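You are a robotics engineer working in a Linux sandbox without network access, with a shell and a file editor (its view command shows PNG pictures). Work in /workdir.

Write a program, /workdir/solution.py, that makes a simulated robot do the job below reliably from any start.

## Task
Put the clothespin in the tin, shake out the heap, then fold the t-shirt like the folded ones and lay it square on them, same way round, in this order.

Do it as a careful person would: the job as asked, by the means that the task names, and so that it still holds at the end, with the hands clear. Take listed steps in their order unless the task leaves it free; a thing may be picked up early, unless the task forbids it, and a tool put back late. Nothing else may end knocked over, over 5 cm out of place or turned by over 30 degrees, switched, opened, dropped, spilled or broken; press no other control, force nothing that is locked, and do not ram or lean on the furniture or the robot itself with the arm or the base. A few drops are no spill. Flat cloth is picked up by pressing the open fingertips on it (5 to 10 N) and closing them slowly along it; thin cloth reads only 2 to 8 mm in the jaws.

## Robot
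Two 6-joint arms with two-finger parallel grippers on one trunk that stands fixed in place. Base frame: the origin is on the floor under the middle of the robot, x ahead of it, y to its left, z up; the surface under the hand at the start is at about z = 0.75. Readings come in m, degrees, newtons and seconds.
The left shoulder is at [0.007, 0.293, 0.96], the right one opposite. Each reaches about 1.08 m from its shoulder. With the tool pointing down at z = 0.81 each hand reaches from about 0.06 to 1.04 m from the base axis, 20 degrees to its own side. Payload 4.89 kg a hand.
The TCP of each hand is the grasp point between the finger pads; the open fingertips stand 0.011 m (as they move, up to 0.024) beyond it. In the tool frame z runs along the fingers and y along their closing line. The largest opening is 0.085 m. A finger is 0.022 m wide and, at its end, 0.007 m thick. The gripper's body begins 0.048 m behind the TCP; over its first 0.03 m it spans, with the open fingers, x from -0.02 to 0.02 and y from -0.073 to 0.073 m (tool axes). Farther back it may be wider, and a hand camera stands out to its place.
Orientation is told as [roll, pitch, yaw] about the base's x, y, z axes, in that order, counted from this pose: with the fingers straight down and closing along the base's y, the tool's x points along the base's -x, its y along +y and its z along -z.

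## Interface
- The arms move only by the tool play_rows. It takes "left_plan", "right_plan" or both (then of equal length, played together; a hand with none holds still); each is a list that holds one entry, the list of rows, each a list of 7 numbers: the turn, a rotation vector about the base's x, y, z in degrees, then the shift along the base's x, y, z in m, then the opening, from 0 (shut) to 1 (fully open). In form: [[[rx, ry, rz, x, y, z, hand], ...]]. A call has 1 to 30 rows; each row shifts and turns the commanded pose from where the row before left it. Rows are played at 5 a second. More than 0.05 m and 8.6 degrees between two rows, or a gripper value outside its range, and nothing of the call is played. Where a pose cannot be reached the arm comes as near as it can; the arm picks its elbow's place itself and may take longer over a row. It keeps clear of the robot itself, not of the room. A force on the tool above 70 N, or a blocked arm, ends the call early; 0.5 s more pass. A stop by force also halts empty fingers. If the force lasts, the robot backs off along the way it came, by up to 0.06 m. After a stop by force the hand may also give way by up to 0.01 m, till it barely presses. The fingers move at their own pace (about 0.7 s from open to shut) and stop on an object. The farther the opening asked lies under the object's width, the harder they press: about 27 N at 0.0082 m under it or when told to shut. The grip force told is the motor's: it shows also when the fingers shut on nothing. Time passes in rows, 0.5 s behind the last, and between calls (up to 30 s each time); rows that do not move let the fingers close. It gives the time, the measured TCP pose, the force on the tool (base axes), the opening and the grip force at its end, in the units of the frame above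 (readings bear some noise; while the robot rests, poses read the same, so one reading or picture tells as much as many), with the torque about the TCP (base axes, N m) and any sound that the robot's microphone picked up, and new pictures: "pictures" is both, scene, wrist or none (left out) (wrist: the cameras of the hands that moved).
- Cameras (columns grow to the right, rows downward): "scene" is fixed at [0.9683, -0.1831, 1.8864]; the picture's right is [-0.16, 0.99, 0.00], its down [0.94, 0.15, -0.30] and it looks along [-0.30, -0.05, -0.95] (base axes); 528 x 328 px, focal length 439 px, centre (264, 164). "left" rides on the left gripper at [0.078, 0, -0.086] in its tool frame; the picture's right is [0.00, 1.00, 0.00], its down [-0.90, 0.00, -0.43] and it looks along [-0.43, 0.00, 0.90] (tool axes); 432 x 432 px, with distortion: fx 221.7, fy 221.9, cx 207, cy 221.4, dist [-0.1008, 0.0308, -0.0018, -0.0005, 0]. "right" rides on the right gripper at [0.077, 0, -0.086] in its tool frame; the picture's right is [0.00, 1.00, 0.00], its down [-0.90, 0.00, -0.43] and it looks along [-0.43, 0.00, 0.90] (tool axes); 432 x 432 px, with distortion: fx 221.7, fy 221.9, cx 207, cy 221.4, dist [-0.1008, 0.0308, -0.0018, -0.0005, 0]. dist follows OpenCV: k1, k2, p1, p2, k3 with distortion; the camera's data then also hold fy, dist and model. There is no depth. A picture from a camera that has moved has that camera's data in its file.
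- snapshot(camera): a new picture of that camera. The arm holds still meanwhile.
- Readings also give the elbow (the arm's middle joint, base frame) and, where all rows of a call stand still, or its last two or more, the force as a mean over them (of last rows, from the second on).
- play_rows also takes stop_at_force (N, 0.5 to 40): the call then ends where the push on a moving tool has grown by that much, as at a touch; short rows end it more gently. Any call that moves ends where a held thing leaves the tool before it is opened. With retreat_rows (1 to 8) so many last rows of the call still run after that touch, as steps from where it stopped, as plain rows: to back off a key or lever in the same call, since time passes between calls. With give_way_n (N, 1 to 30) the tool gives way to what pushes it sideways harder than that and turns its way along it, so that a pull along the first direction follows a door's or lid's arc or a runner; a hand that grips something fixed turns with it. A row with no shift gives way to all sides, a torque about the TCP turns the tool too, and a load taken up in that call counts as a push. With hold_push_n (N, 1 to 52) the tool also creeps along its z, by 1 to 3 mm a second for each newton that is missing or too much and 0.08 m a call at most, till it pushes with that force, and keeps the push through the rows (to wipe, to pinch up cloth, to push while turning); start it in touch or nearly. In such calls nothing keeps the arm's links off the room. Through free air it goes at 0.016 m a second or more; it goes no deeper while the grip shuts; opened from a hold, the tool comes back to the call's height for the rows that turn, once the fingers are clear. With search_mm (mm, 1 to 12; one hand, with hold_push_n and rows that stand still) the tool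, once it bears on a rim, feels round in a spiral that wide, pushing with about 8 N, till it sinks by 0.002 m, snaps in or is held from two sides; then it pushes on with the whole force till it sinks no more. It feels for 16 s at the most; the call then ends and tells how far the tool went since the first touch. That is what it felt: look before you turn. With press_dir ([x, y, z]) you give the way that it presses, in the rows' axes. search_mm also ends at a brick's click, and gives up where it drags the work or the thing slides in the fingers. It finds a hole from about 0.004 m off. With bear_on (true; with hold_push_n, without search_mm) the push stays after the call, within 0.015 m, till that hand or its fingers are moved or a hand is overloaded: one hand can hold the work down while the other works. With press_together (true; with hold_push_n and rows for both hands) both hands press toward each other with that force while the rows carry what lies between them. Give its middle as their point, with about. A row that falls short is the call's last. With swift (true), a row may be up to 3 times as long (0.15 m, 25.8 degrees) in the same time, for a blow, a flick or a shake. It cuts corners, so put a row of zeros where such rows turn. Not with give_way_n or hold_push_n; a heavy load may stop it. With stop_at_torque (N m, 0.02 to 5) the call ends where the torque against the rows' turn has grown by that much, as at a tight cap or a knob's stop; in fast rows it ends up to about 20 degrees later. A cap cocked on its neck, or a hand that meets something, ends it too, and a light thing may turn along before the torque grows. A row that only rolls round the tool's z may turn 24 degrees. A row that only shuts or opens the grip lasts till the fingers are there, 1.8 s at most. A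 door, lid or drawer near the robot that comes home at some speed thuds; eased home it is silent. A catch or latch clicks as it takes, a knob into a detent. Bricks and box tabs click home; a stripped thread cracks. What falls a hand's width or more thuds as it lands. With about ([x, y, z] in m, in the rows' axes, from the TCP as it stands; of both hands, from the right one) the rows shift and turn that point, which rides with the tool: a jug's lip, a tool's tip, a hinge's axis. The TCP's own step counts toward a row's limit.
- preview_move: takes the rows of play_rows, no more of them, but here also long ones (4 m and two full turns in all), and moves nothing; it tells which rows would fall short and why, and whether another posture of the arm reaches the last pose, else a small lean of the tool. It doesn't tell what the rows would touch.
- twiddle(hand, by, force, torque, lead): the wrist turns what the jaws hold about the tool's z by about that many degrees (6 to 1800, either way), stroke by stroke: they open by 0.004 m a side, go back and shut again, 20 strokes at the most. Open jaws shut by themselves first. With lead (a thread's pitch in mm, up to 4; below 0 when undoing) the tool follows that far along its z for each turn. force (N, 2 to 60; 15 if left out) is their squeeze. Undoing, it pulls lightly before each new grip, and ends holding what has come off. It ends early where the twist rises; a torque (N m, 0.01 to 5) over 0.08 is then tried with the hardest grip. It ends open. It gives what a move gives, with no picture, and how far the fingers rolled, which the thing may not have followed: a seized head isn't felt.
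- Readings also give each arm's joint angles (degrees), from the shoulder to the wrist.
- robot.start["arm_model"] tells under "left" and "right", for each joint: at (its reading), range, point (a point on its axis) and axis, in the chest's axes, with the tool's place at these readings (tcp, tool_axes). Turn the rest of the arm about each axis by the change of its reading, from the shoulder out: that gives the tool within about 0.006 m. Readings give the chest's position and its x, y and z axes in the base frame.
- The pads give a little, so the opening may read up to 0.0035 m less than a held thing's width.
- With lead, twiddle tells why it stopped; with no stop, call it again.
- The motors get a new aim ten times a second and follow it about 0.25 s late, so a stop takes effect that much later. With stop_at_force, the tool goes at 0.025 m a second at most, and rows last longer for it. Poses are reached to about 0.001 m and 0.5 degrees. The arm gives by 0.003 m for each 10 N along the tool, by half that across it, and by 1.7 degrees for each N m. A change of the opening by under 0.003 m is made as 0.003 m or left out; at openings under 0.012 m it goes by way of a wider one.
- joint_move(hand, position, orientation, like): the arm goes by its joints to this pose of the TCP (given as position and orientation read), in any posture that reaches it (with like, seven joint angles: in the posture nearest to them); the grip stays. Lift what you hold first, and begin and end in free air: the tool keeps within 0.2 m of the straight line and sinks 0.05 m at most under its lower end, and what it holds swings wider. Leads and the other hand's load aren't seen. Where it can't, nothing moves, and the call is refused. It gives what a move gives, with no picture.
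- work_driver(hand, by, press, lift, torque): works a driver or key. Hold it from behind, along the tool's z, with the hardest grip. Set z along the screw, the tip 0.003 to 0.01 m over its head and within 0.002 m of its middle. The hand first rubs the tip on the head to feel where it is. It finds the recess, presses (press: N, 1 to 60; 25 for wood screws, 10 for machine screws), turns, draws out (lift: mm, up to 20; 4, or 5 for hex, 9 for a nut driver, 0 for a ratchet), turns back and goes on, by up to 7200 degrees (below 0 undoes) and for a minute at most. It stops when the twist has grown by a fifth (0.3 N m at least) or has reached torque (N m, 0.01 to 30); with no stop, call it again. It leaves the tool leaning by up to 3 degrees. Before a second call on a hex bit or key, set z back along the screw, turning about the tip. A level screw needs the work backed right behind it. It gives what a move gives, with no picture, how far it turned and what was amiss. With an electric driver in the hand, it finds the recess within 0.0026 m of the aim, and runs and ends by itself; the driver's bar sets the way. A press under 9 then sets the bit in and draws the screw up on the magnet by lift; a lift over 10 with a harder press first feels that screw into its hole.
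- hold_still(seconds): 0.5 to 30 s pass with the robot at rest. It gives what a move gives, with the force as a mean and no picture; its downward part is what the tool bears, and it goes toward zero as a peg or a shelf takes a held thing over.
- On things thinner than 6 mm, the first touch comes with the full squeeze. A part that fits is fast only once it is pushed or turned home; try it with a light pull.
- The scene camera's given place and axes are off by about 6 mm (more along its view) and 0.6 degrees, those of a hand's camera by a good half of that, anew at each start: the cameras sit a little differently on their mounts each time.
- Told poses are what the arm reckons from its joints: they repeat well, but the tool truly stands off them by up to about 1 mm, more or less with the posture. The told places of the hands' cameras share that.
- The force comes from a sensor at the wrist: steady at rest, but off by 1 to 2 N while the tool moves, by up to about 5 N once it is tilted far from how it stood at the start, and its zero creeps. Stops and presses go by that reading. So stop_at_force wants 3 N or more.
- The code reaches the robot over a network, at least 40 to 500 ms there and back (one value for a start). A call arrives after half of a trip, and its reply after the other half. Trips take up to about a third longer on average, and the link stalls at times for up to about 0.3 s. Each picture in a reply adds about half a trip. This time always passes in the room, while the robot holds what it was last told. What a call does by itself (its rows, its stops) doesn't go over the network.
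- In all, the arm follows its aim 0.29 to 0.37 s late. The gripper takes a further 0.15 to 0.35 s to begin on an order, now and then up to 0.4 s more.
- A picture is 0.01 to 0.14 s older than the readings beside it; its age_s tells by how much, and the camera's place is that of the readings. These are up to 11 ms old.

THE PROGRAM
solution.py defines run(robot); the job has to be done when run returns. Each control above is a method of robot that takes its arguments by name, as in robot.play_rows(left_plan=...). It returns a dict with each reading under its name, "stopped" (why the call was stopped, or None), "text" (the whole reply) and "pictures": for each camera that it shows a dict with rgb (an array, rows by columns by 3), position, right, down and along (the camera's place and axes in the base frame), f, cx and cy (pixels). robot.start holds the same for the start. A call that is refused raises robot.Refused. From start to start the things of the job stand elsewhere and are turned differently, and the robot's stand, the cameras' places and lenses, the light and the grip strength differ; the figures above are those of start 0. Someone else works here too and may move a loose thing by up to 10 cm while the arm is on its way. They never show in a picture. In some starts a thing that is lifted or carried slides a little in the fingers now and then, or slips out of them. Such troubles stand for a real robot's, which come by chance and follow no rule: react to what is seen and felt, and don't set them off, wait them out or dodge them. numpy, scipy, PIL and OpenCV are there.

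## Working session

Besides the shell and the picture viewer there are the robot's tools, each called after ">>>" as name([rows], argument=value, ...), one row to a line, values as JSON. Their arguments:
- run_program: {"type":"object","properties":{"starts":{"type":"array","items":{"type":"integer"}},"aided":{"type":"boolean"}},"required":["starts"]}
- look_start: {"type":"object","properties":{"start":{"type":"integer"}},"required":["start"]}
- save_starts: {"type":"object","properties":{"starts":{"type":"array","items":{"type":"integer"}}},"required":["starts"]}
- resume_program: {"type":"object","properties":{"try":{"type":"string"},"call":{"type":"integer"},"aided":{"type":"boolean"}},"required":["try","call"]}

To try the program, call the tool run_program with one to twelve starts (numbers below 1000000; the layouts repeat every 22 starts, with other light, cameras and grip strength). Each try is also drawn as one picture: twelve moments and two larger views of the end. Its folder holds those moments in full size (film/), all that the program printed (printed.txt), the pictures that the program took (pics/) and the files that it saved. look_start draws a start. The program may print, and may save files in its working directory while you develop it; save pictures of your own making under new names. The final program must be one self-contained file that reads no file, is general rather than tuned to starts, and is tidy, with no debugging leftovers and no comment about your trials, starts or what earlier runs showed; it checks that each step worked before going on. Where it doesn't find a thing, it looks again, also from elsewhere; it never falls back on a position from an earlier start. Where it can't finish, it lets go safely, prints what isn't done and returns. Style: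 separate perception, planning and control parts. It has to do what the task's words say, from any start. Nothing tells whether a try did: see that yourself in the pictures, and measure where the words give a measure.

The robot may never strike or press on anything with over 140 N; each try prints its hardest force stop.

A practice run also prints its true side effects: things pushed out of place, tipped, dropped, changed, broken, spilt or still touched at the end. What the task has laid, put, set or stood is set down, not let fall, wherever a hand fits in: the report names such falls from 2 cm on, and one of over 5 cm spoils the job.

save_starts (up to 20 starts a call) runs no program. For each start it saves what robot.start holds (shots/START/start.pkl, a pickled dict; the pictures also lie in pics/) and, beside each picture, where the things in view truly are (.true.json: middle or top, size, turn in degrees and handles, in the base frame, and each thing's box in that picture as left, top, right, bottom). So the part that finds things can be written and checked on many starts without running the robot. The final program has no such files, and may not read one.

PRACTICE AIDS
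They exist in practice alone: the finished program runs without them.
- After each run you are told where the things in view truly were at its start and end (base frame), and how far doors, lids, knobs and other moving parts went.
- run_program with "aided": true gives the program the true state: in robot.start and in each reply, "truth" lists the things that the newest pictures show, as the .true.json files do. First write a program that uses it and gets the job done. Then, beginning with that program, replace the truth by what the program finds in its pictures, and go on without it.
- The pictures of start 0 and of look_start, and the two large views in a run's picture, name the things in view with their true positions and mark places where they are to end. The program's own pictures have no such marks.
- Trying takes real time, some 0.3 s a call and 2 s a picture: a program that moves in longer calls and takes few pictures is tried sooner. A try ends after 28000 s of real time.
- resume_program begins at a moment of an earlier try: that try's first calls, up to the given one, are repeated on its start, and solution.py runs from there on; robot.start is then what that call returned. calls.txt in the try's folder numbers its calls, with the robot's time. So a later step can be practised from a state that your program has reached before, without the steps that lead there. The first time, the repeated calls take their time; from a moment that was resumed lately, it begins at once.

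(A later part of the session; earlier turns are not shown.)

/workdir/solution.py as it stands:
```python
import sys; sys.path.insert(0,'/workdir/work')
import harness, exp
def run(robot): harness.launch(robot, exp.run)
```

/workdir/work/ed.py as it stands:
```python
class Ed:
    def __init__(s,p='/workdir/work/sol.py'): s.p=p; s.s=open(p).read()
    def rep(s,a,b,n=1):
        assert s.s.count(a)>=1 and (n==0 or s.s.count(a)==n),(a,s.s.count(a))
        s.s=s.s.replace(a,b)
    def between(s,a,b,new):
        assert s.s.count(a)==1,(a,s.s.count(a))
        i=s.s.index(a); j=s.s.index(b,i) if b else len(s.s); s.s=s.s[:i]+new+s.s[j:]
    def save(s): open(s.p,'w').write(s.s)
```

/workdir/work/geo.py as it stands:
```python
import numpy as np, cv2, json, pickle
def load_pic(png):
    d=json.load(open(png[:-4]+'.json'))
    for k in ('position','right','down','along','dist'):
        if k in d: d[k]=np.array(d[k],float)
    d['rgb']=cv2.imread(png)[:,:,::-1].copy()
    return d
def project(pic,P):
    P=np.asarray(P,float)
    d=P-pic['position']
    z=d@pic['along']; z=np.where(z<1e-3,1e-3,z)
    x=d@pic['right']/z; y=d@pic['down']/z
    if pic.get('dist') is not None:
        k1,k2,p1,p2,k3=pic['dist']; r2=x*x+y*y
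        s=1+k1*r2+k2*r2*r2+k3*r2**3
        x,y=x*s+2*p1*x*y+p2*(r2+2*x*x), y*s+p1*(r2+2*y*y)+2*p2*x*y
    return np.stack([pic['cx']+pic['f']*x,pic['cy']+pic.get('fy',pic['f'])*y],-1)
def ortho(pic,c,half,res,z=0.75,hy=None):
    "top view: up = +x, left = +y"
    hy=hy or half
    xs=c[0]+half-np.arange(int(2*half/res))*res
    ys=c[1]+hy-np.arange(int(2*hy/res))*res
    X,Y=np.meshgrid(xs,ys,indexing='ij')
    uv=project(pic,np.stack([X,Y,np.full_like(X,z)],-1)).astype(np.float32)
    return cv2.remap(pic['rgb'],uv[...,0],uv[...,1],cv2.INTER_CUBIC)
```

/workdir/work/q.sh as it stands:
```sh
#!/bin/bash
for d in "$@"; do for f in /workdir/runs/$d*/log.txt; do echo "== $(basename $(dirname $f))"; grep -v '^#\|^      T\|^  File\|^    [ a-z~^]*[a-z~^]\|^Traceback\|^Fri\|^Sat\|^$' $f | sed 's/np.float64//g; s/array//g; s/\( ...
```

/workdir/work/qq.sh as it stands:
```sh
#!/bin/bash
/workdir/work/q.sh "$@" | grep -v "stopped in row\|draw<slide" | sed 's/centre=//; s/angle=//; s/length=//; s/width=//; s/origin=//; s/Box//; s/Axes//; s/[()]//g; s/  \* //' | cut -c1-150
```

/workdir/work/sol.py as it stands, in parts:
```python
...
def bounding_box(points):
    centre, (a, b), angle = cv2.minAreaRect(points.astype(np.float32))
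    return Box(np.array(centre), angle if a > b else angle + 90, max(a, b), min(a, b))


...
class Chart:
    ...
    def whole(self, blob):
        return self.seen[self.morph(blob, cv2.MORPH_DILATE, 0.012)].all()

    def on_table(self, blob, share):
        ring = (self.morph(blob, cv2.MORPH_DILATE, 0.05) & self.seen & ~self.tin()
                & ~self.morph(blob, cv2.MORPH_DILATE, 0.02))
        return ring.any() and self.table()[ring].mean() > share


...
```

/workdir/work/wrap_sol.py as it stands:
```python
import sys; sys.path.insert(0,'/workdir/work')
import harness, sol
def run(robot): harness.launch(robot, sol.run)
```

```bash
cd /workdir/work; cp sol.py sol_v7.py; python3 - <<'E'
from ed import Ed
e=Ed()
e.between("        box = bounding_box(chart.xy[blob])\n        shortest, reddest","            axis = np.linalg.eigh","""        box = bounding_box(chart.xy[blob])
        red, blue, light = (tone[blob].mean() for tone in (chart.red, chart.blue, chart.light))
        if at_tin[blob].any():
            wooden = box.length > 0.052 and 0 < red < 0.21 and blue < -0.095 and light > -1.2
        else:
            wooden = box.length > 0.06 and 0 < red < 0.125 and blue < -0.04 and light > -0.85
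        if (wooden and blue > -0.22 and box.length < 0.11 and 0.011 < box.width < 0.04
                and chart.whole(blob) and chart.on_table(blob, 0.25 if at_tin[blob].any() else 0.55)):
""")
e.save()
E
cd /workdir; time python3 work/pegchk.py
```

```text
234 022_right.png (array([ 0.595, -0.397]), 95, 0.083, 0.016) False 0.04
234 025_right.png (array([ 0.595, -0.389]), 99, 0.089, 0.026) None 0.04
234 028_right.png (array([ 0.596, -0.391]), 99, 0.089, 0.027) None 0.04
234 032_right.png (array([ 0.598, -0.389]), 98, 0.09, 0.029) None 0.04
226 022_right.png (array([ 0.699, -0.514]), 87, 0.08, 0.019) False 0.04
226 025_right.png (array([ 0.697, -0.507]), 86, 0.089, 0.028) None 0.04
226 029_right.png (array([ 0.7  , -0.508]), 87, 0.085, 0.03) None 0.04
226 032_right.png (array([ 0.698, -0.506]), 86, 0.086, 0.031) None 0.04
225 023_right.png (array([ 0.683, -0.225]), 81, 0.064, 0.021) False 0.04
225 /027_left.png None None 0.04
225 /030_left.png None None 0.03
225 /034_left.png (array([ 0.702, -0.262]), 101, 0.082, 0.026) None 0.04
236 021_right.png (array([ 0.839, -0.284]), 88, 0.085, 0.025) True 0.04
241 021_right.png (array([ 0.741, -0.422]), 102, 0.087, 0.024) True 0.04
228 0
real	0m25.754s
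user	0m22.690s
sys	0m4.616s
```

```bash
cd /workdir; cp work/wrap_sol.py solution.py; cat work/variants.txt
```

```text
{}
```

>>> run_program(starts=[266,270,273,277,278,264,265,267], aided=true)

```text
start 266: the program ran to its end; ended at 236 s after 160 calls; force stops 0; side effects: none; picture: runs/053_start266/film.png
truly, at the start (base frame, m): clothespin middle [0.665, -0.111, 0.758], turned -148.0 degrees; peg tin top [0.868, -0.422, 0.754], turned -77.0 degrees; blue t-shirt middle [0.642, 0.311, 0.782], its own corners (two of the hem, then the upper outer ends) [[0.645, 0.232, 0.751], [0.638, 0.304, 0.751], [0.741, 0.358, 0.751], [0.564, 0.258, 0.751]], the middle of its top edge [0.666, 0.394, 0.755], 20% lying open; folded t-shirt middle [0.653, -0.455, 0.781], turned -87.0 degrees; folded t-shirt middle [0.655, -0.461, 0.76], turned -89.0 degrees
truly, at the end (base frame, m): clothespin middle [0.863, -0.419, 0.762], turned -76.0 degrees; peg tin top [0.868, -0.422, 0.754], turned -77.0 degrees; blue t-shirt middle [0.646, -0.458, 0.807], its own corners (two of the hem, then the upper outer ends) [[0.713, -0.432, 0.794], [0.711, -0.483, 0.801], [0.669, -0.513, 0.8], [0.66, -0.419, 0.801]], the middle of its top edge [0.757, -0.453, 0.793], 28% lying open; folded t-shirt middle [0.653, -0.455, 0.781], turned -87.0 degrees; folded t-shirt middle [0.655, -0.461, 0.76], turned -89.0 degrees; sponge middle [0.82, 0.35, 0.766]

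start 270: the program ran to its end; ended at 268 s after 157 calls; force stops 0; side effects: none; picture: runs/053_start270/film.png
truly, at the start (base frame, m): clothespin middle [0.55, -0.242, 0.758], turned 107.0 degrees; peg tin top [0.755, -0.545, 0.754], turned -92.0 degrees; blue t-shirt middle [0.538, 0.208, 0.782], its own corners (two of the hem, then the upper outer ends) [[0.546, 0.13, 0.751], [0.534, 0.201, 0.751], [0.634, 0.263, 0.751], [0.463, 0.15, 0.751]], the middle of its top edge [0.556, 0.293, 0.755], 21% lying open; folded t-shirt middle [0.557, -0.611, 0.781], turned -83.0 degrees; sponge middle [0.72, 0.25, 0.766]; tin middle [0.755, -0.545, 0.767], turned -92.0 degrees; folded t-shirt middle [0.559, -0.616, 0.76], turned -86.0 degrees; pencil middle [0.8, 0.16, 0.754], turned -2.0 degrees; rose stem middle [0.83, 0.105, 0.752], turned 2.0 degrees; rose stem middle [0.83, 0.07, 0.752], turned 0.0 degrees
truly, at the end (base frame, m): clothespin middle [0.755, -0.545, 0.762], turned 90.0 degrees; peg tin top [0.755, -0.545, 0.754], turned -92.0 degrees; blue t-shirt middle [0.543, -0.599, 0.806], its own corners (two of the hem, then the upper outer ends) [[0.614, -0.548, 0.804], [0.622, -0.615, 0.799], [0.554, -0.616, 0.804], [0.541, -0.566, 0.798]], the middle of its top edge [0.664, -0.584, 0.793], 29% lying open; folded t-shirt middle [0.554, -0.597, 0.781], turned -83.0 degrees; folded t-shirt middle [0.557, -0.594, 0.76], turned -84.0 degrees; sponge middle [0.72, 0.25, 0.766]; tin middle [0.755, -0.545, 0.767], turned -92.0 degrees

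start 273: the program ran to its end; ended at 401 s after 172 calls; force stops 0; side effects: none; picture: runs/053_start273/film.png
truly, at the start (base frame, m): clothespin middle [0.488, 0.305, 0.758], turned 102.0 degrees; peg tin top [0.711, 0.053, 0.754], turned -91.0 degrees; blue t-shirt middle [0.479, 0.763, 0.782], its own corners (two of the hem, then the upper outer ends) [[0.478, 0.683, 0.751], [0.475, 0.756, 0.751], [0.581, 0.805, 0.751], [0.399, 0.713, 0.751]], the middle of its top edge [0.507, 0.845, 0.755], 20% lying open; folded t-shirt middle [0.506, -0.065, 0.781], turned -85.0 degrees; folded t-shirt middle [0.508, -0.071, 0.76], turned -87.0 degrees; tin middle [0.711, 0.053, 0.767], turned -91.0 degrees; wide three-petal cone middle [0.882, 0.046, 0.768], its own corners [[0.847, 0.08, 0.766], [0.855, 0.007, 0.759], [0.873, 0.007, 0.78], [0.908, 0.052, 0.753]], 49% lying open; sponge middle [0.67, 0.8, 0.766]; narrow three-petal cone middle [0.879, -0.036, 0.777], its own corners [[0.853, -0.007, 0.752], [0.867, -0.074, 0.752], [0.904, -0.064, 0.752], [0.91, -0.009, 0.751]], 67% lying open; pencil middle [0.75, 0.71, 0.754], turned -2.0 degrees
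truly, at the end (base frame, m): clothespin middle [0.71, 0.072, 0.762], turned 93.0 degrees; blue t-shirt middle [0.704, 0.364, 0.761], its own corners (two of the hem, then the upper outer ends) [[0.845, 0.139, 0.755], [0.55, 0.221, 0.759], [0.657, 0.531, 0.76], [0.628, 0.32, 0.751]], the middle of its top edge [0.718, 0.539, 0.752], 49% lying open; wide three-petal cone middle [0.882, 0.046, 0.768], its own corners [[0.847, 0.08, 0.766], [0.855, 0.007, 0.759], [0.873, 0.007, 0.78], [0.908, 0.052, 0.753]], 49% lying open; flattened three-petal cone middle [0.959, 0.136, 0.762], its own corners [[0.951, 0.157, 0.751], [0.924, 0.108, 0.75], [1.01, 0.092, 0.755], [0.955, 0.158, 0.753]], 62% lying open; tin middle [0.71, 0.053, 0.767], turned -89.0 degrees; narrow three-petal cone middle [0.879, -0.036, 0.777], its own corners [[0.853, -0.007, 0.752], [0.867, -0.074, 0.752], [0.904, -0.064, 0.752], [0.91, -0.009, 0.751]], 67% lying open; paper calyx middle [1.01, 0.31, 0.766], its own corners [[0.988, 0.331, 0.75], [0.984, 0.296, 0.75], [1.015, 0.28, 0.75], [1.023, 0.337, 0.75]], 100% lying open; wide two-petal cone middle [0.946, -0.086, 0.761], its own corners [[0.916, -0.079, 0.773], [0.936, -0.113, 0.751], [0.947, -0.12, 0.765], [0.964, -0.071, 0.754]], 47% lying open; folded t-shirt middle [0.506, -0.065, 0.781], turned -85.0 degrees; folded t-shirt middle [0.508, -0.071, 0.76], turned -87.0 degrees; glue dish middle [1.01, 0.395, 0.768], turned -90.0 degrees; large paper leaf middle [1.131, 0.2, 0.752], its own corners [[1.111, 0.206, 0.766], [1.119, 0.167, 0.756], [1.154, 0.191, 0.75], [1.138, 0.242, 0.75]], 100% lying open; small paper leaf middle [1.131, 0.09, 0.752], its own corners [[1.121, 0.12, 0.751], [1.117, 0.082, 0.762], [1.138, 0.059, 0.75], [1.148, 0.097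, 0.75]], 100% lying open; narrow two-petal cone middle [1.022, -0.119, 0.757], its own corners [[0.997, -0.124, 0.765], [0.996, -0.125, 0.759], [1.021, -0.145, 0.761], [1.035, -0.105, 0.753]], 100% lying open; one-petal cone middle [0.99, -0.151, 0.756], its own corners [[0.974, -0.139, 0.763], [0.973, -0.161, 0.761], [1.007, -0.153, 0.752], [1.007, -0.149, 0.752]], 84% lying open; medium paper leaf middle [1.131, 0.31, 0.752], its own corners [[1.122, 0.346, 0.752], [1.114, 0.302, 0.764], [1.143, 0.282, 0.75], [1.152, 0.317, 0.75]], 100% lying open
truly, parts that move: glue nozzle turns from 0 (shut) to 120 (open) degrees: 120 at the start, 120 to 120 on the way, 120 at the end; glue gun trigger slides from 0 (shut) to 12 (open) mm: -0 at the start, -0 to -0 on the way, -0 at the end

start 277: the program ran to its end; ended at 276 s after 160 calls; force stops 0; side effects: none; picture: runs/053_start277/film.png
truly, at the start (base frame, m): clothespin middle [0.629, -0.221, 0.758], turned -104.0 degrees; peg tin top [0.815, -0.473, 0.754], turned -81.0 degrees; blue t-shirt middle [0.592, 0.205, 0.782], its own corners (two of the hem, then the upper outer ends) [[0.595, 0.126, 0.751], [0.588, 0.198, 0.751], [0.691, 0.252, 0.751], [0.514, 0.152, 0.751]], the middle of its top edge [0.616, 0.288, 0.755], 21% lying open; tin middle [0.815, -0.473, 0.767], turned -81.0 degrees; folded t-shirt middle [0.601, -0.563, 0.781], turned -83.0 degrees; folded t-shirt middle [0.603, -0.567, 0.76], turned -86.0 degrees; sponge middle [0.77, 0.3, 0.766]; wide three-petal cone middle [0.982, -0.454, 0.768], its own corners [[0.947, -0.42, 0.766], [0.954, -0.493, 0.759], [0.973, -0.493, 0.78], [1.007, -0.448, 0.753]], 49% lying open
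truly, at the end (base frame, m): clothespin middle [0.816, -0.474, 0.762], turned -80.0 degrees; peg tin top [0.815, -0.473, 0.754], turned -81.0 degrees; blue t-shirt middle [0.588, -0.549, 0.805], its own corners (two of the hem, then the upper outer ends) [[0.667, -0.512, 0.799], [0.668, -0.58, 0.807], [0.601, -0.597, 0.807], [0.613, -0.49, 0.8]], the middle of its top edge [0.703, -0.538, 0.792], 29% lying open; folded t-shirt middle [0.59, -0.548, 0.781], turned -84.0 degrees; folded t-shirt middle [0.593, -0.547, 0.76], turned -85.0 degrees; sponge middle [0.77, 0.3, 0.766]; tin middle [0.815, -0.473, 0.767], turned -81.0 degrees

start 278: the program ran to its end; ended at 251 s after 157 calls; force stops 0; side effects: none; picture: runs/053_start278/film.png
truly, at the start (base frame, m): clothespin middle [0.43, -0.148, 0.758], turned -93.0 degrees; peg tin top [0.658, -0.435, 0.754], turned -87.0 degrees; blue t-shirt middle [0.4, 0.307, 0.782], its own corners (two of the hem, then the upper outer ends) [[0.41, 0.229, 0.751], [0.396, 0.3, 0.751], [0.494, 0.364, 0.751], [0.327, 0.247, 0.751]], the middle of its top edge [0.416, 0.392, 0.755], 21% lying open; sponge middle [0.62, 0.35, 0.766]; pencil middle [0.7, 0.26, 0.754], turned -2.0 degrees; rose stem middle [0.73, 0.205, 0.752], turned 2.0 degrees; rose stem middle [0.73, 0.17, 0.752], turned 0.0 degrees; paper offcut middle [0.751, 0.333, 0.75], its own corners [[0.731, 0.34, 0.75], [0.747, 0.303, 0.75], [0.75, 0.302, 0.75], [0.77, 0.358, 0.75]], 100% lying open; paper offcut middle [0.856, 0.312, 0.75], its own corners [[0.827, 0.301, 0.75], [0.829, 0.298, 0.75], [0.87, 0.296, 0.75], [0.873, 0.339, 0.75]], 100% lying open; paper square middle [0.82, 0.06, 0.751], its own corners [[0.767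, 0.106, 0.75], [0.774, 0.007, 0.751], [0.873, 0.013, 0.75], [0.866, 0.113, 0.751]], 100% lying open; tin middle [0.658, -0.435, 0.767], turned -87.0 degrees; paper offcut middle [0.908, 0.266, 0.75], its own corners [[0.883, 0.284, 0.75], [0.917, 0.235, 0.75], [0.92, 0.237, 0.75], [0.925, 0.278, 0.75]], 100% lying open; folded t-shirt middle [0.454, -0.475, 0.781], turned -87.0 degrees
truly, at the end (base frame, m): clothespin middle [0.655, -0.433, 0.762], turned -87.0 degrees; peg tin top [0.658, -0.435, 0.754], turned -87.0 degrees; blue t-shirt middle [0.445, -0.464, 0.805], its own corners (two of the hem, then the upper outer ends) [[0.515, -0.413, 0.802], [0.512, -0.483, 0.808], [0.491, -0.508, 0.807], [0.484, -0.421, 0.797]], the middle of its top edge [0.562, -0.465, 0.792], 29% lying open; folded t-shirt middle [0.448, -0.462, 0.781], turned -86.0 degrees; sponge middle [0.62, 0.35, 0.766]; folded t-shirt middle [0.452, -0.462, 0.76], turned -88.0 degrees; tin middle [0.658, -0.435, 0.767], turned -87.0 degrees; pencil middle [0.7, 0.26, 0.754], turned -2.0 degrees; paper offcut middle [0.751, 0.333, 0.75], its own corners [[0.731, 0.34, 0.75], [0.747, 0.303, 0.75], [0.75, 0.302, 0.75], [0.77, 0.358, 0.75]], 100% lying open; wide three-petal cone middle [0.832, -0.404, 0.768], its own corners [[0.797, -0.37, 0.766], [0.804, -0.443, 0.759], [0.823, -0.443, 0.78], [0.858, -0.398, 0.753]], 49% lying open; rose stem middle [0.73, 0.205, 0.752], turned 2.0 degrees; narrow three-petal cone middle [0.829, -0.486, 0.777], its own corners [[0.803, -0.457, 0.752], [0.817, -0.524, 0.752], [0.854, -0.514, 0.752], [0.859, -0.459, 0.751]], 67% lying open; rose stem middle [0.73, 0.17, 0.752], turned 0.0 degrees

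start 264: the program ran to its end; ended at 244 s after 157 calls; force stops 0; side effects: stem was pushed out of place; picture: runs/053_start264/film.png
truly, at the start (base frame, m): clothespin middle [0.696, -0.314, 0.758], turned -82.0 degrees; peg tin top [0.913, -0.587, 0.754], turned -97.0 degrees; blue t-shirt middle [0.653, 0.151, 0.782], its own corners (two of the hem, then the upper outer ends) [[0.658, 0.072, 0.751], [0.649, 0.144, 0.751], [0.751, 0.201, 0.751], [0.576, 0.095, 0.751]], the middle of its top edge [0.675, 0.235, 0.755], 20% lying open; folded t-shirt middle [0.696, -0.597, 0.781], turned -87.0 degrees; folded t-shirt middle [0.696, -0.605, 0.76], turned -90.0 degrees; tin middle [0.913, -0.587, 0.767], turned -97.0 degrees
truly, at the end (base frame, m): clothespin middle [0.91, -0.586, 0.762], turned -97.0 degrees; peg tin top [0.913, -0.587, 0.754], turned -97.0 degrees; blue t-shirt middle [0.684, -0.588, 0.806], its own corners (two of the hem, then the upper outer ends) [[0.755, -0.563, 0.804], [0.75, -0.629, 0.797], [0.711, -0.646, 0.8], [0.69, -0.553, 0.807]], the middle of its top edge [0.803, -0.579, 0.792], 29% lying open; folded t-shirt middle [0.689, -0.581, 0.781], turned -87.0 degrees; folded t-shirt middle [0.693, -0.581, 0.76], turned -88.0 degrees

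start 265: the program ran to its end; ended at 294 s after 199 calls; force stops 0; side effects: none; picture: runs/053_start265/film.png
truly, at the start (base frame, m): clothespin middle [0.676, -0.416, 0.758], turned 114.0 degrees; peg tin top [0.867, -0.736, 0.754], turned -91.0 degrees; blue t-shirt middle [0.644, -0.066, 0.782], its own corners (two of the hem, then the upper outer ends) [[0.648, -0.145, 0.751], [0.64, -0.073, 0.751], [0.742, -0.017, 0.751], [0.567, -0.121, 0.751]], the middle of its top edge [0.667, 0.018, 0.755], 21% lying open; sponge middle [0.82, 0.05, 0.766]; pencil middle [0.9, -0.04, 0.754], turned -2.0 degrees; folded t-shirt middle [0.66, -0.756, 0.781], turned -89.0 degrees
truly, at the end (base frame, m): clothespin middle [0.859, -0.744, 0.762], turned 90.0 degrees; peg tin top [0.867, -0.736, 0.754], turned -91.0 degrees; blue t-shirt middle [0.661, -0.761, 0.805], its own corners (two of the hem, then the upper outer ends) [[0.726, -0.692, 0.8], [0.751, -0.792, 0.8], [0.683, -0.793, 0.8], [0.674, -0.752, 0.797]], the middle of its top edge [0.776, -0.739, 0.793], 30% lying open

start 267: the program ran to its end; ended at 301 s after 212 calls; force stops 0; side effects: none; picture: runs/053_start267/film.png
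truly, at the start (base frame, m): clothespin middle [0.339, -0.027, 0.758], turned -178.0 degrees; peg tin top [0.568, -0.342, 0.754], turned -79.0 degrees; blue t-shirt middle [0.319, 0.332, 0.782], its own corners (two of the hem, then the upper outer ends) [[0.346, 0.257, 0.751], [0.318, 0.325, 0.751], [0.4, 0.407, 0.751], [0.261, 0.258, 0.751]], the middle of its top edge [0.317, 0.419, 0.755], 21% lying open; sponge middle [0.52, 0.45, 0.766]; pencil middle [0.6, 0.36, 0.754], turned -2.0 degrees; rose stem middle [0.63, 0.305, 0.752], turned 2.0 degrees; paper offcut middle [0.651, 0.433, 0.75], its own corners [[0.631, 0.44, 0.75], [0.647, 0.403, 0.75], [0.65, 0.402, 0.75], [0.67, 0.458, 0.75]], 100% lying open; rose stem middle [0.63, 0.27, 0.752], turned 0.0 degrees; paper square middle [0.72, 0.16, 0.751], its own corners [[0.667, 0.206, 0.75], [0.674, 0.107, 0.751], [0.773, 0.113, 0.75], [0.766, 0.213, 0.751]], 100% lying open; paper calyx middle [0.86, -0.04, 0.766], its own corners [[0.838, -0.019, 0.75], [0.834, -0.054, 0.75], [0.865, -0.07, 0.75], [0.873, -0.013, 0.75]], 100% lying open; glue dish middle [0.86, 0.045, 0.768], turned -90.0 degrees; paper offcut middle [0.757, 0.412, 0.75], its own corners [[0.727, 0.401, 0.75], [0.729, 0.398, 0.75], [0.77, 0.396, 0.75], [0.773, 0.439, 0.75]], 100% lying open; wide three-petal cone middle [0.732, -0.304, 0.768], its own corners [[0.697, -0.27, 0.766], [0.704, -0.343, 0.759], [0.723, -0.343, 0.78], [0.758, -0.298, 0.753]], 49% lying open; tin middle [0.568, -0.342, 0.767], turned -79.0 degrees; flattened three-petal cone middle [0.809, -0.214, 0.762], its own corners [[0.801, -0.193, 0.751], [0.774, -0.242, 0.75], [0.86, -0.258, 0.755], [0.805, -0.192, 0.753]], 62% lying open
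truly, at the end (base frame, m): clothespin middle [0.572, -0.345, 0.762], turned 100.0 degrees; peg tin top [0.568, -0.342, 0.754], turned -79.0 degrees; blue t-shirt middle [0.353, -0.379, 0.805], its own corners (two of the hem, then the upper outer ends) [[0.424, -0.331, 0.801], [0.426, -0.382, 0.804], [0.384, -0.423, 0.809], [0.37, -0.345, 0.8]], the middle of its top edge [0.471, -0.372, 0.792], 28% lying open; sponge middle [0.52, 0.45, 0.766]; tin middle [0.568, -0.342, 0.767], turned -79.0 degrees; pencil middle [0.6, 0.36, 0.754], turned -2.0 degrees; folded t-shirt middle [0.354, -0.367, 0.781], turned -80.0 degrees; paper offcut middle [0.651, 0.433, 0.75], its own corners [[0.631, 0.44, 0.75], [0.647, 0.403, 0.75], [0.65, 0.402, 0.75], [0.67, 0.458, 0.75]], 100% lying open; rose stem middle [0.63, 0.305, 0.752], turned 2.0 degrees; folded t-shirt middle [0.357, -0.36, 0.76], turned -81.0 degrees; rose stem middle [0.63, 0.27, 0.752], turned 0.0 degrees; narrow three-petal cone middle [0.729, -0.386, 0.777], its own corners [[0.703, -0.357, 0.752], [0.717, -0.424, 0.752], [0.754, -0.414, 0.752], [0.759, -0.359, 0.751]], 67% lying open; wide three-petal cone middle [0.732, -0.304, 0.768], its own corners [[0.697, -0.27, 0.766], [0.704, -0.343, 0.759], [0.723, -0.343, 0.78], [0.758, -0.298, 0.753]], 49% lying open; paper offcut middle [0.757, 0.412, 0.75], its own corners [[0.727, 0.401, 0.75], [0.729, 0.398, 0.75], [0.77, 0.396, 0.75], [0.773, 0.439, 0.75]], 100% lying open; wide two-petal cone middle [0.796, -0.436, 0.761], its own corners [[0.766, -0.428, 0.773], [0.786, -0.463, 0.751], [0.797, -0.47, 0.765], [0.814, -0.421, 0.754]], 47% lying open; paper offcut middle [0.808, 0.366, 0.75], its own corners [[0.783, 0.384, 0.75], [0.817, 0.335, 0.75], [0.82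, 0.337, 0.75], [0.825, 0.378, 0.75]], 100% lying open
truly, parts that move: glue nozzle turns from 0 (shut) to 120 (open) degrees: 120 at the start, 120 to 120 on the way, 120 at the end; glue gun switch slides from 0 (shut) to 9 (open) mm: 0 at the start, 0 to 0 on the way, 0 at the end; hot glue stick slides from 0 (shut) to 70 (open) mm: 0 at the start, 0 to 0 on the way, 0 at the end; glue gun trigger slides from 0 (shut) to 12 (open) mm: -0 at the start, -0 to -0 on the way, -0 at the end
```

```bash
cd /workdir; bash work/qq.sh 053
```

```text
== 053_start264
pile [ 0.69 , -0.596], 3.691, 0.229, 0.191 0.041
area 0.029 hem None
area 0.090 hem [ 0.651, -0.301], 8
body [ 0.773, -0.286], 6.632, 0.270, 0.319 1.053 False
area 0.139 hem [ 0.597, -0.284], 20
body [ 0.79 , -0.217], 18.568, 0.425, 0.321 1.019 False
bulge 0.000
bulge -0.000
strip [ 0.785, -0.217], 18.733, 0.428, 0.175 0.978
packet [ 0.648, -0.265], -159.599, 0.217, 0.180 0.966 0.005 0.484
pile [ 0.689, -0.595], 3.691, 0.229, 0.191
packet [ 0.708, -0.152], 2.704, 0.215, 0.177 0.967 0.007 0.613
pile [ 0.67 , -0.402], 8.991, 0.229, 0.192
packet [ 0.674, -0.404], 11.293, 0.219, 0.186 0.976 0.006 0.442
misfit 0.012
END Sat Dec 26 01:38:45 2026 wall 1104
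== 053_start265
trouble: the load slipped or the hands were held up
pile [ 0.648, -0.757], 1.867, 0.230, 0.192 0.042
area 0.029 hem None
area 0.096 hem [ 0.532, -0.387], 358
body [ 0.667, -0.395], 357.191, 0.285, 0.324 1.045 False
      > right hand out of reach, approached as far as the arm can: row 1 row 1: joint 3 at its end 1 is at the shoulder; short by 0.012 m and 0.0 degr
area 0.140 hem [ 0.562, -0.454], 30
body [ 0.739, -0.346], 30.316, 0.427, 0.321 1.022 False
bulge -0.003
bulge 0.101
bulge 0.003
strip [ 0.738, -0.349], 30.560, 0.424, 0.175 0.984
packet [ 0.598, -0.429], -145.667, 0.223, 0.186 0.945 0.003 0.680
pile [ 0.65 , -0.757], 2.155, 0.230, 0.192
packet [ 0.644, -0.193], 1.392, 0.223, 0.186 0.933 0.003 0.835
pile [ 0.634, -0.448], 7.471, 0.230, 0.193
packet [ 0.638, -0.448], 9.910, 0.217, 0.197 0.975 0.002 0.535
misfit 0.014
END Sat Dec 26 01:40:30 2026 wall 1244
== 053_start266
trouble: the load slipped or the hands were held up
pile [ 0.647, -0.453], 4.373, 0.232, 0.194 0.042
area 0.029 hem None
area 0.097 hem [ 0.572, -0.118], 2
body [ 0.705, -0.122], -1.218, 0.280, 0.324 1.073 False
area 0.143 hem [ 0.544, -0.114], 4
body [ 0.753, -0.097], 4.205, 0.430, 0.324 1.024 False
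bulge -0.000
bulge -0.003
strip [ 0.75 , -0.095], 4.184, 0.432, 0.174 0.999
packet [ 0.599, -0.101], -173.709, 0.224, 0.181 0.984 0.003 0.524
pile [ 0.646, -0.453], 4.399, 0.232, 0.193
packet [ 0.653, -0.103], 0.881, 0.221, 0.174 0.964 0.002 0.825
pile [ 0.646, -0.453], 4.610, 0.232, 0.192
packet [ 0.649, -0.456], 2.202, 0.222, 0.186 0.967 0.004 0.417
misfit 0.011
END Sat Dec 26 01:38:56 2026 wall 1152
== 053_start267
pile [ 0.351, -0.38 ], 9.619, 0.225, 0.188 0.042
area 0.029 hem None
      > right hand out of reach, approached as far as the arm can: row 1 row 1: the arm would meet the other arm; short by 0.028 m and 0.0 degrees
trouble: the hands were held up
area 0.029 hem None
      > right hand out of reach, approached as far as the arm can: row 1 row 1: the arm would meet the other arm; short by 0.019 m and 0.0 degrees
trouble: the hands were held up
area 0.029 hem None
      > right hand out of reach, approached as far as the arm can: row 1 row 1: the arm would meet the other arm; short by 0.024 m and 0.0 degrees
trouble: the hands were held up
area 0.029 hem None
      > right hand out of reach, approached as far as the arm can: row 1 row 1: the arm would meet the other arm; short by 0.026 m and 0.0 degrees
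trouble: the hands were held up
area 0.029 hem None
area 0.091 hem [ 0.333, -0.03 ], 2
body [ 0.462, -0.029], -0.000, 0.276, 0.318 1.046 False
area 0.134 hem [ 0.277, -0.056], 10
body [ 0.477, -0.022], 9.605, 0.413, 0.316 1.030 False
bulge -0.005
bulge 8.824e-06
strip [ 0.474, -0.023], 9.845, 0.422, 0.171 0.990
packet [ 0.336, -0.044], -169.735, 0.220, 0.171 0.962 0.002 0.705
pile [ 0.352, -0.38 ], 9.625, 0.225, 0.188
packet [0.376, 0.068], 12.528, 0.221, 0.170 0.962 0.001 0.791
pile [ 0.338, -0.192], 13.645, 0.224, 0.188
packet [ 0.346, -0.197], 12.959, 0.215, 0.175 0.982 0.004 0.550
misfit 0.014
END Sat Dec 26 01:39:57 2026 wall 1172
== 053_start270
pile [ 0.554, -0.612], 7.752, 0.231, 0.193 0.041
area 0.028 hem None
area 0.092 hem [ 0.577, -0.241], 6
body [ 0.701, -0.231], 4.766, 0.272, 0.322 1.049 False
area 0.139 hem [ 0.447, -0.225], 4
body [ 0.651, -0.205], 5.832, 0.421, 0.320 1.028 False
bulge -0.002
bulge 0.001
strip [ 0.646, -0.207], 5.298, 0.432, 0.176 0.989
packet [ 0.502, -0.219], -174.322, 0.230, 0.179 0.990 0.005 0.598
pile [ 0.554, -0.612], 7.737, 0.231, 0.193
packet [ 0.558, -0.22 ], 5.156, 0.227, 0.175 0.985 0.005 0.785
pile [ 0.543, -0.5  ], 12.857, 0.231, 0.193
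packet [ 0.545, -0.5  ], 11.889, 0.227, 0.181 0.989 0.005 0.513
misfit 0.008
END Sat Dec 26 01:39:06 2026 wall 1158
== 053_start273
pile [ 0.498, -0.065], 5.648, 0.228, 0.191 0.040
area 0.028 hem None
area 0.033 hem None
area 0.088 hem [0.577, 0.275], 16
body [0.694, 0.302], 12.217, 0.263, 0.318 1.056 False
area 0.135 hem [0.423, 0.266], 16
body [0.62 , 0.322], 15.293, 0.412, 0.319 1.026 False
bulge 0.001
trouble: the hands were held up
area 0.104 hem [0.799, 0.322], 184
body [0.616, 0.288], 186.525, 0.422, 0.256 0.970 False
area 0.110 hem [0.772, 0.296], 174
area 0.072 hem [0.696, 0.176], 70
body [0.675, 0.324], 108.214, 0.419, 0.213 0.809 False
      > left hand out of reach, approached as far as the arm can: row 2 row 2: joint 6 at its end 1 is at the shoulder; short by 0.002 m and 7.0 degre
trouble: the hands were held up
trouble: the hands cannot get there
trouble: the hands cannot get there
trouble: the hands cannot get there
trouble: the hands cannot get there
trouble: the hands cannot get there
trouble: the hands cannot get there
trouble: the hands cannot get there
trouble: the hands cannot get there
trouble: the hands cannot get there
trouble: the hands cannot get there
trouble: the hands cannot get there
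trouble: the hands cannot get there
trouble: the hands cannot get there
trouble: the hands cannot get there
trouble: the hands cannot get there
Not done: shaking out, folding and stacking the t-shirt the hands cannot get there.
trouble: the hands cannot get there
trouble: the hands cannot get there
Not done: taking the hands clear the hands cannot get there.
END Sat Dec 26 01:42:50 2026 wall 1382
== 053_start277
pile [ 0.598, -0.56 ], 7.320, 0.228, 0.192 0.041
area 0.028 hem None
area 0.093 hem [ 0.54 , -0.174], 2
body [ 0.668, -0.178], -1.264, 0.276, 0.321 1.048 False
area 0.139 hem [ 0.499, -0.172], 2
body [ 0.706, -0.16 ], 2.881, 0.425, 0.321 1.020 False
bulge 0.005
bulge -0.005
strip [ 0.704, -0.154], 2.539, 0.431, 0.177 0.991
packet [ 0.562, -0.159], 184.763, 0.227, 0.180 0.961 0.002 0.489
pile [ 0.598, -0.561], 7.321, 0.229, 0.192
packet [ 0.607, -0.156], 4.500, 0.224, 0.178 0.967 0.002 0.576
pile [ 0.583, -0.486], 12.181, 0.229, 0.191
packet [ 0.588, -0.483], 12.478, 0.215, 0.188 1.000 0.008 0.609
misfit 0.013
END Sat Dec 26 01:40:35 2026 wall 1250
== 053_start278
pile [ 0.447, -0.478], 3.900, 0.227, 0.190 0.041
area 0.029 hem None
area 0.092 hem [ 0.388, -0.13 ], 4
body [ 0.515, -0.126], 2.491, 0.276, 0.318 1.053 False
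area 0.142 hem [ 0.347, -0.132], 2
body [ 0.553, -0.116], 5.042, 0.423, 0.319 1.047 False
bulge -0.002
bulge 0.002
strip [ 0.553, -0.121], 5.131, 0.426, 0.169 1.006
packet [ 0.404, -0.134], -173.943, 0.225, 0.175 0.981 0.005 0.607
pile [ 0.447, -0.478], 4.019, 0.228, 0.190
packet [ 0.446, -0.113], 5.274, 0.225, 0.175 0.972 0.003 0.705
pile [ 0.438, -0.367], 9.718, 0.229, 0.191
packet [ 0.441, -0.366], 11.315, 0.222, 0.184 0.982 0.008 0.577
misfit 0.009
END Sat Dec 26 01:39:14 2026 wall 1167
```

View /workdir/runs/053_start273/film.png

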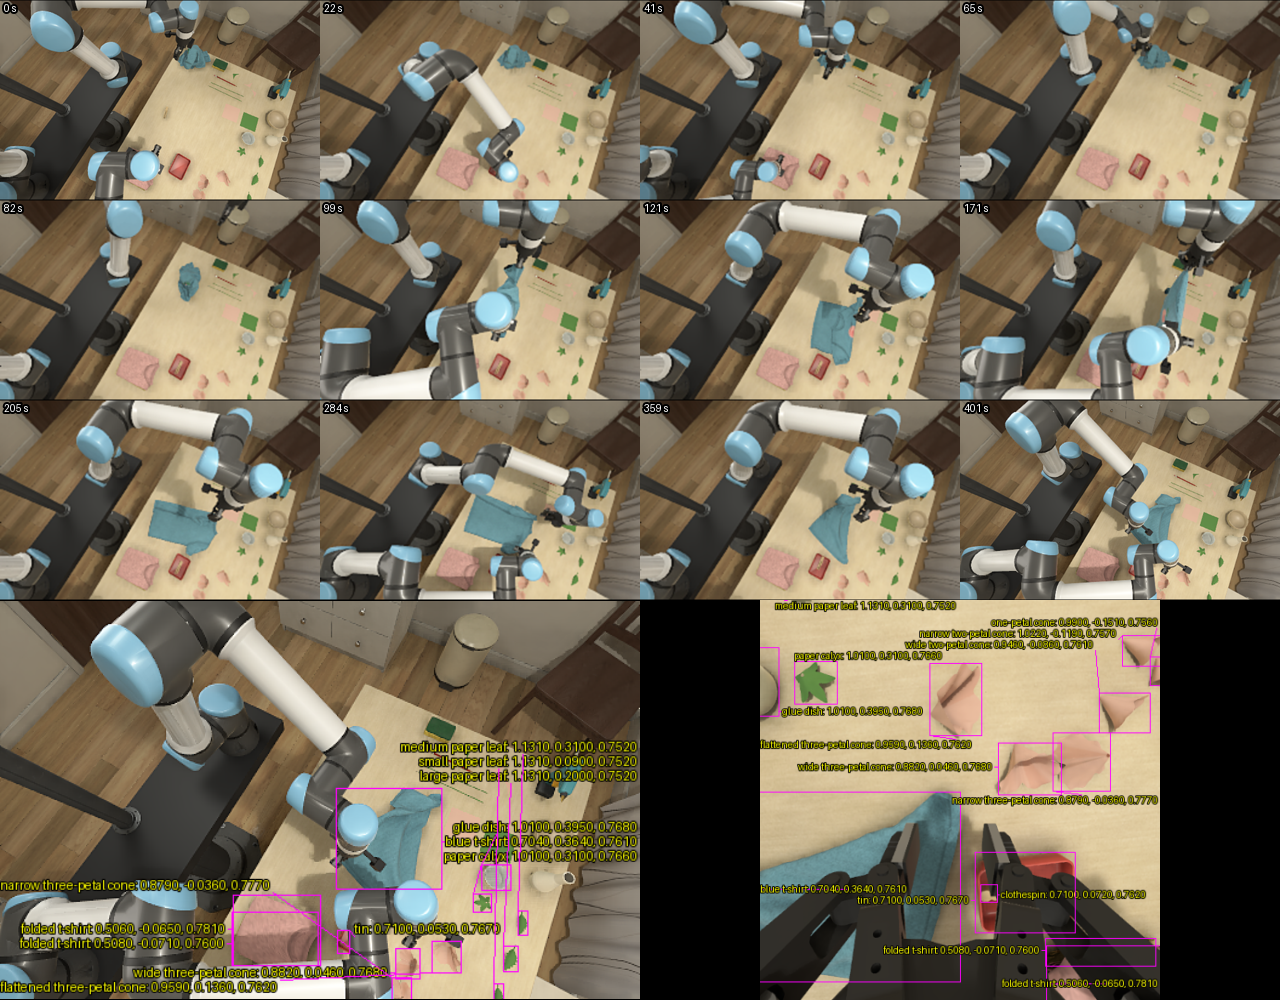

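View /workdir/runs/053_start264/film.png

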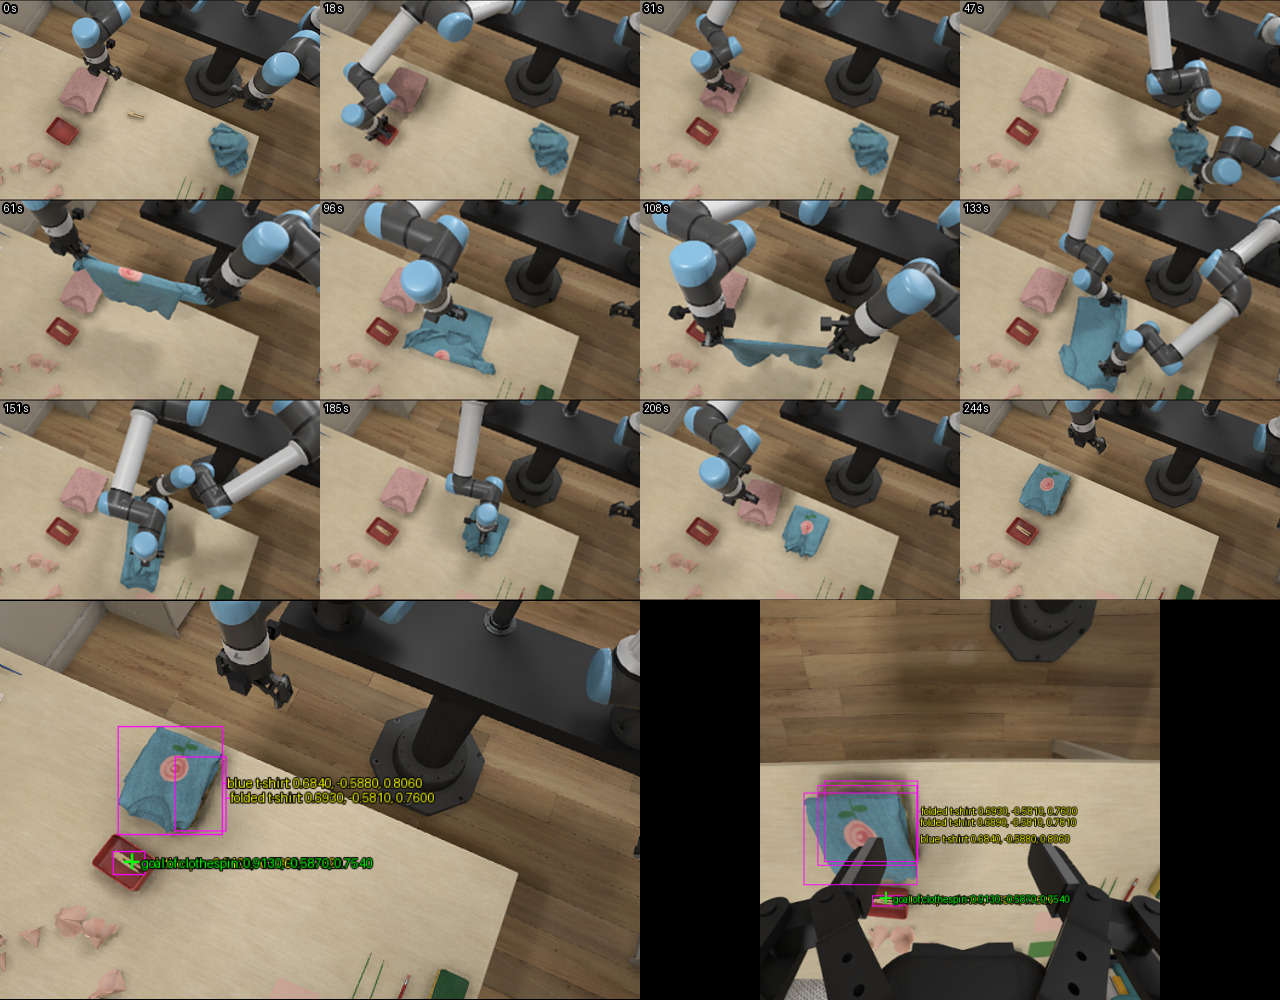

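```bash
cd /workdir; grep -n "bulge\|trouble" runs/053_start273/log.txt | head -8; awk '/bulge/{f=1} f' runs/053_start273/log.txt | grep -v "^      T" | cut -c1-260 | head -30
```

```text
149:  * bulge 0.00123928105914195
159:  * trouble: the hands were held up
232:  * trouble: the hands were held up
234:  * trouble: the hands cannot get there
236:  * trouble: the hands cannot get there
238:  * trouble: the hands cannot get there
240:  * trouble: the hands cannot get there
242:  * trouble: the hands cannot get there
  * bulge 0.00123928105914195
#104 preview w1.2 every row is in reach
#105 preview w1.0 every row is in reach
#106 212.2 w7 n17 travel<pinch<move_cloth L [0.738, 0.144, 0.852] [0, 0, 16] F[0.7, -0.4, 0.1] o0.0444 R [0.483, 0.134, 0.852] [-1, 0, -165] F[-0.9, 0.3, -0.2] o0.0433 
#107 snapshot {'camera': 'right'} view<pinch<move_cloth
#108 snapshot {'camera': 'left'} view<pinch<move_cloth
#109 215.9 w11 n4 draw<pinch<move_cloth L [0.742, 0.139, 0.788] [-3, -1, 15] F[1.2, -5.7, 34.1] o0.0500 R [0.481, 0.134, 0.774] [0, 0, -165] F[-0.7, -0.6, 6.2] o0.0435 
  * trouble: the hands were held up
#110 218.2 w17 n6 let_go<done L [0.738, 0.143, 0.906] [0, 0, 15] F[0.8, -0.4, -0.1] o0.0400 R [0.482, 0.134, 0.921] [0, 0, -165] F[0.0, -0.1, 0.3] o0.0405 
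#111 preview w1.4 every row is in reach
#112 223.1 w5 n17 travel<look<look L [0.691, 0.286, 1.175] [0, 7, 0] F[0.5, 0.0, 0.0] o0.0853 R [0.52, -0.3, 1.061] [1, 0, 0] F[-0.7, 0.2, -0.1] o0.0853 
#113 snapshot {'camera': 'left'} view<look<look<locate
  * area 0.104922 hem Axes(origin=array([0.799, 0.322]), angle=184)
  * body Box(centre=array([0.616, 0.288]), angle=np.float64(186.5255679246049), length=np.float64(0.42200813033202095), width=np.float64(0.25612691433407897)) 0.9707122827491244 False
#114 preview w27.4 every row is in reach
#115 preview w1.2 every row is in reach
#116 258.5 w5 n9 travel<pinch<open_out L [0.794, 0.429, 0.851] [0, 0, -86] F[1.1, -0.2, 0.4] o0.0456 R [0.789, 0.206, 0.854] [1, 21, -85] F[-0.7, -0.2, 0.5] o0.0461 
#117 snapshot {'camera': 'right'} view<pinch<open_out
#118 snapshot {'camera': 'left'} view<pinch<open_out
#119 261.5 w8 n4 draw<pinch<open_out L [0.794, 0.43, 0.775] [0, 0, -86] F[-0.7, 0.7, 9.0] o0.0461 R [0.79, 0.205, 0.777] [0, 20, -86] F[-1.0, 0.0, 6.3] o0.0463 
#120 264.1 w31 n3 draw<pinch<open_out L [0.772, 0.429, 0.778] [0, 0, -86] F[1.3, -0.4, 6.3] o0.0024 R [0.766, 0.203, 0.78] [0, 20, -86] F[-1.2, 1.1, 5.7] o0.0052 
#121 268.6 w47 n16 draw<hang_and_lay<open_out L [0.503, 0.427, 1.233] [0, 0, -95] F[0.4, 0.0, -0.3] o0.0024 R [0.485, 0.227, 1.233] [2, 8, -95] F[-0.4, 0.1, -0.1] o0.0048 
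#122 271.0 w18 n4 pull_taut<hang_and_lay<open_out L [0.506, 0.453, 1.233] [0, 0, -95] F[0.0, -3.2, -0.4] o0.0024 R [0.483, 0.2, 1.233] [2, 8, -95] F[0.1, 1.8, 0.3] o0.0048 STOP stopped in row 1 (left hand): the force on the tool changed by as much as was asked
      > stopped in row 1 (left hand): the force on the tool changed by as much as was asked; the commanded pose now lies on the row's line, as far along as the tool got
#123 272.2 w7 n1 draw<pull_taut<hang_and_lay L [0.505, 0.444, 1.233] [0, 0, -95] F[0.2, -0.6, -0.4] o0.0024 R [0.483, 0.21, 1.233] [2, 8, -95] F[-0.8, -0.3, 0.5] o0.0048 
#124 274.9 w20 n8 shake<hang_and_lay<open_out L [0.505, 0.444, 1.234] [0, 0, -95] F[0.2, -0.4, -0.7] o0.0024 R [0.483, 0.21, 1.234] [2, 8, -95] F[-1.1, 0.3, -0.1] o0.0048 
#125 280.6 w42 n19 draw<hang_and_lay<open_out L [0.784, 0.421, 0.786] [-25, 0, -95] F[0.2, 0.2, 0.8] o0.0024 R [0.756, 0.185, 0.787] [-6, 13, -96] F[-0.9, 0.2, -0.1] o0.0048 
#126 283.8 w13 n6 draw<hang_and_lay<open_out L [0.814, 0.417, 0.884] [-25, 0, -95] F[0.5, 0.6, 0.5] o0.0332 R [0.783, 0.182, 0.885] [0, 17, -95] F[-0.7, 0.9, 0.8] o0.0328 
#127 preview w0.8 every row is in reach
#128 288.0 w3 n9 travel<look<look L [0.751, 0.314, 1.175] [0, 7, 0] F[0.7, -0.3, 0.3] o0.0853 R [0.521, -0.3, 1.06] [0, 0, 0] F[0.3, 1.2, 0.9] o0.0853 
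```

```bash
cd /workdir; grep -v "^      T" runs/053_start273/log.txt | cut -c1-330 | tail -42 | head -24
```

```text
#153 snapshot {'camera': 'right'} view<pinch<open_out
#154 368.1 w1 n30 draw<pinch<open_out L [0.574, 0.225, 0.849] [0, 0, 169] F[0.6, 0.1, 1.7] o0.0452 R [0.822, 0.142, 0.851] [0, 20, 175] F[-1.1, -0.4, 2.6] o0.0461 
      > left hand out of reach, approached as far as the arm can: row 2 (row 2: joint 6 at its end (1 is at the shoulder); short by 0.002 m and 7.0 degrees)
  * trouble: the hands were held up
#155 369.9 w1 n4 let_go<fold L [0.574, 0.225, 0.922] [0, 0, 169] F[0.3, 0.0, 0.1] o0.0400 R [0.822, 0.142, 0.92] [0, 20, 175] F[-0.6, -0.7, 1.2] o0.0396 
  * trouble: the hands cannot get there
#156 371.8 w1 n3 let_go<fold L [0.574, 0.225, 0.922] [0, 0, 169] F[0.5, 0.4, 0.0] o0.0400 R [0.822, 0.142, 0.921] [0, 20, 175] F[-0.2, -1.1, 2.5] o0.0396 
  * trouble: the hands cannot get there
#157 373.6 w1 n3 let_go<fold L [0.574, 0.225, 0.922] [0, 0, 169] F[0.6, -0.5, 0.4] o0.0400 R [0.822, 0.142, 0.921] [0, 20, 175] F[-1.0, -0.5, 2.3] o0.0396 
  * trouble: the hands cannot get there
#158 375.5 w1 n3 let_go<fold L [0.574, 0.225, 0.922] [0, 0, 169] F[1.2, -0.3, 0.2] o0.0400 R [0.822, 0.142, 0.921] [0, 20, 175] F[-0.2, -0.7, 2.0] o0.0396 
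  * trouble: the hands cannot get there
#159 377.4 w1 n3 let_go<fold L [0.574, 0.225, 0.922] [0, 0, 169] F[0.5, -0.1, 0.5] o0.0400 R [0.822, 0.142, 0.921] [0, 20, 175] F[-0.8, -0.8, 1.7] o0.0396 
  * trouble: the hands cannot get there
#160 379.2 w1 n3 let_go<fold L [0.574, 0.225, 0.922] [0, 0, 169] F[0.7, -0.9, 0.2] o0.0400 R [0.822, 0.142, 0.921] [0, 20, 175] F[-0.3, -1.2, 1.7] o0.0396 
  * trouble: the hands cannot get there
#161 380.8 w1 n3 let_go<done L [0.574, 0.225, 0.922] [0, 0, 169] F[0.9, -0.7, 0.1] o0.0400 R [0.822, 0.142, 0.921] [0, 20, 175] F[-1.0, -1.0, 1.5] o0.0396 
  * trouble: the hands cannot get there
#162 382.6 w1 n3 let_go<fold L [0.574, 0.225, 0.922] [0, 0, 169] F[0.8, 0.5, 1.0] o0.0400 R [0.822, 0.142, 0.921] [0, 20, 175] F[-0.2, -0.2, 1.8] o0.0396 
  * trouble: the hands cannot get there
#163 384.5 w1 n3 let_go<fold L [0.574, 0.225, 0.922] [0, 0, 169] F[1.3, -0.1, 0.0] o0.0400 R [0.822, 0.142, 0.921] [0, 20, 175] F[-0.8, -0.4, 2.0] o0.0396 
  * trouble: the hands cannot get there
#164 386.4 w1 n3 let_go<fold L [0.574, 0.225, 0.922] [0, 0, 169] F[0.8, -0.2, 0.3] o0.0400 R [0.822, 0.142, 0.921] [0, 20, 175] F[-0.5, -1.0, 2.3] o0.0396 
  * trouble: the hands cannot get there
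```

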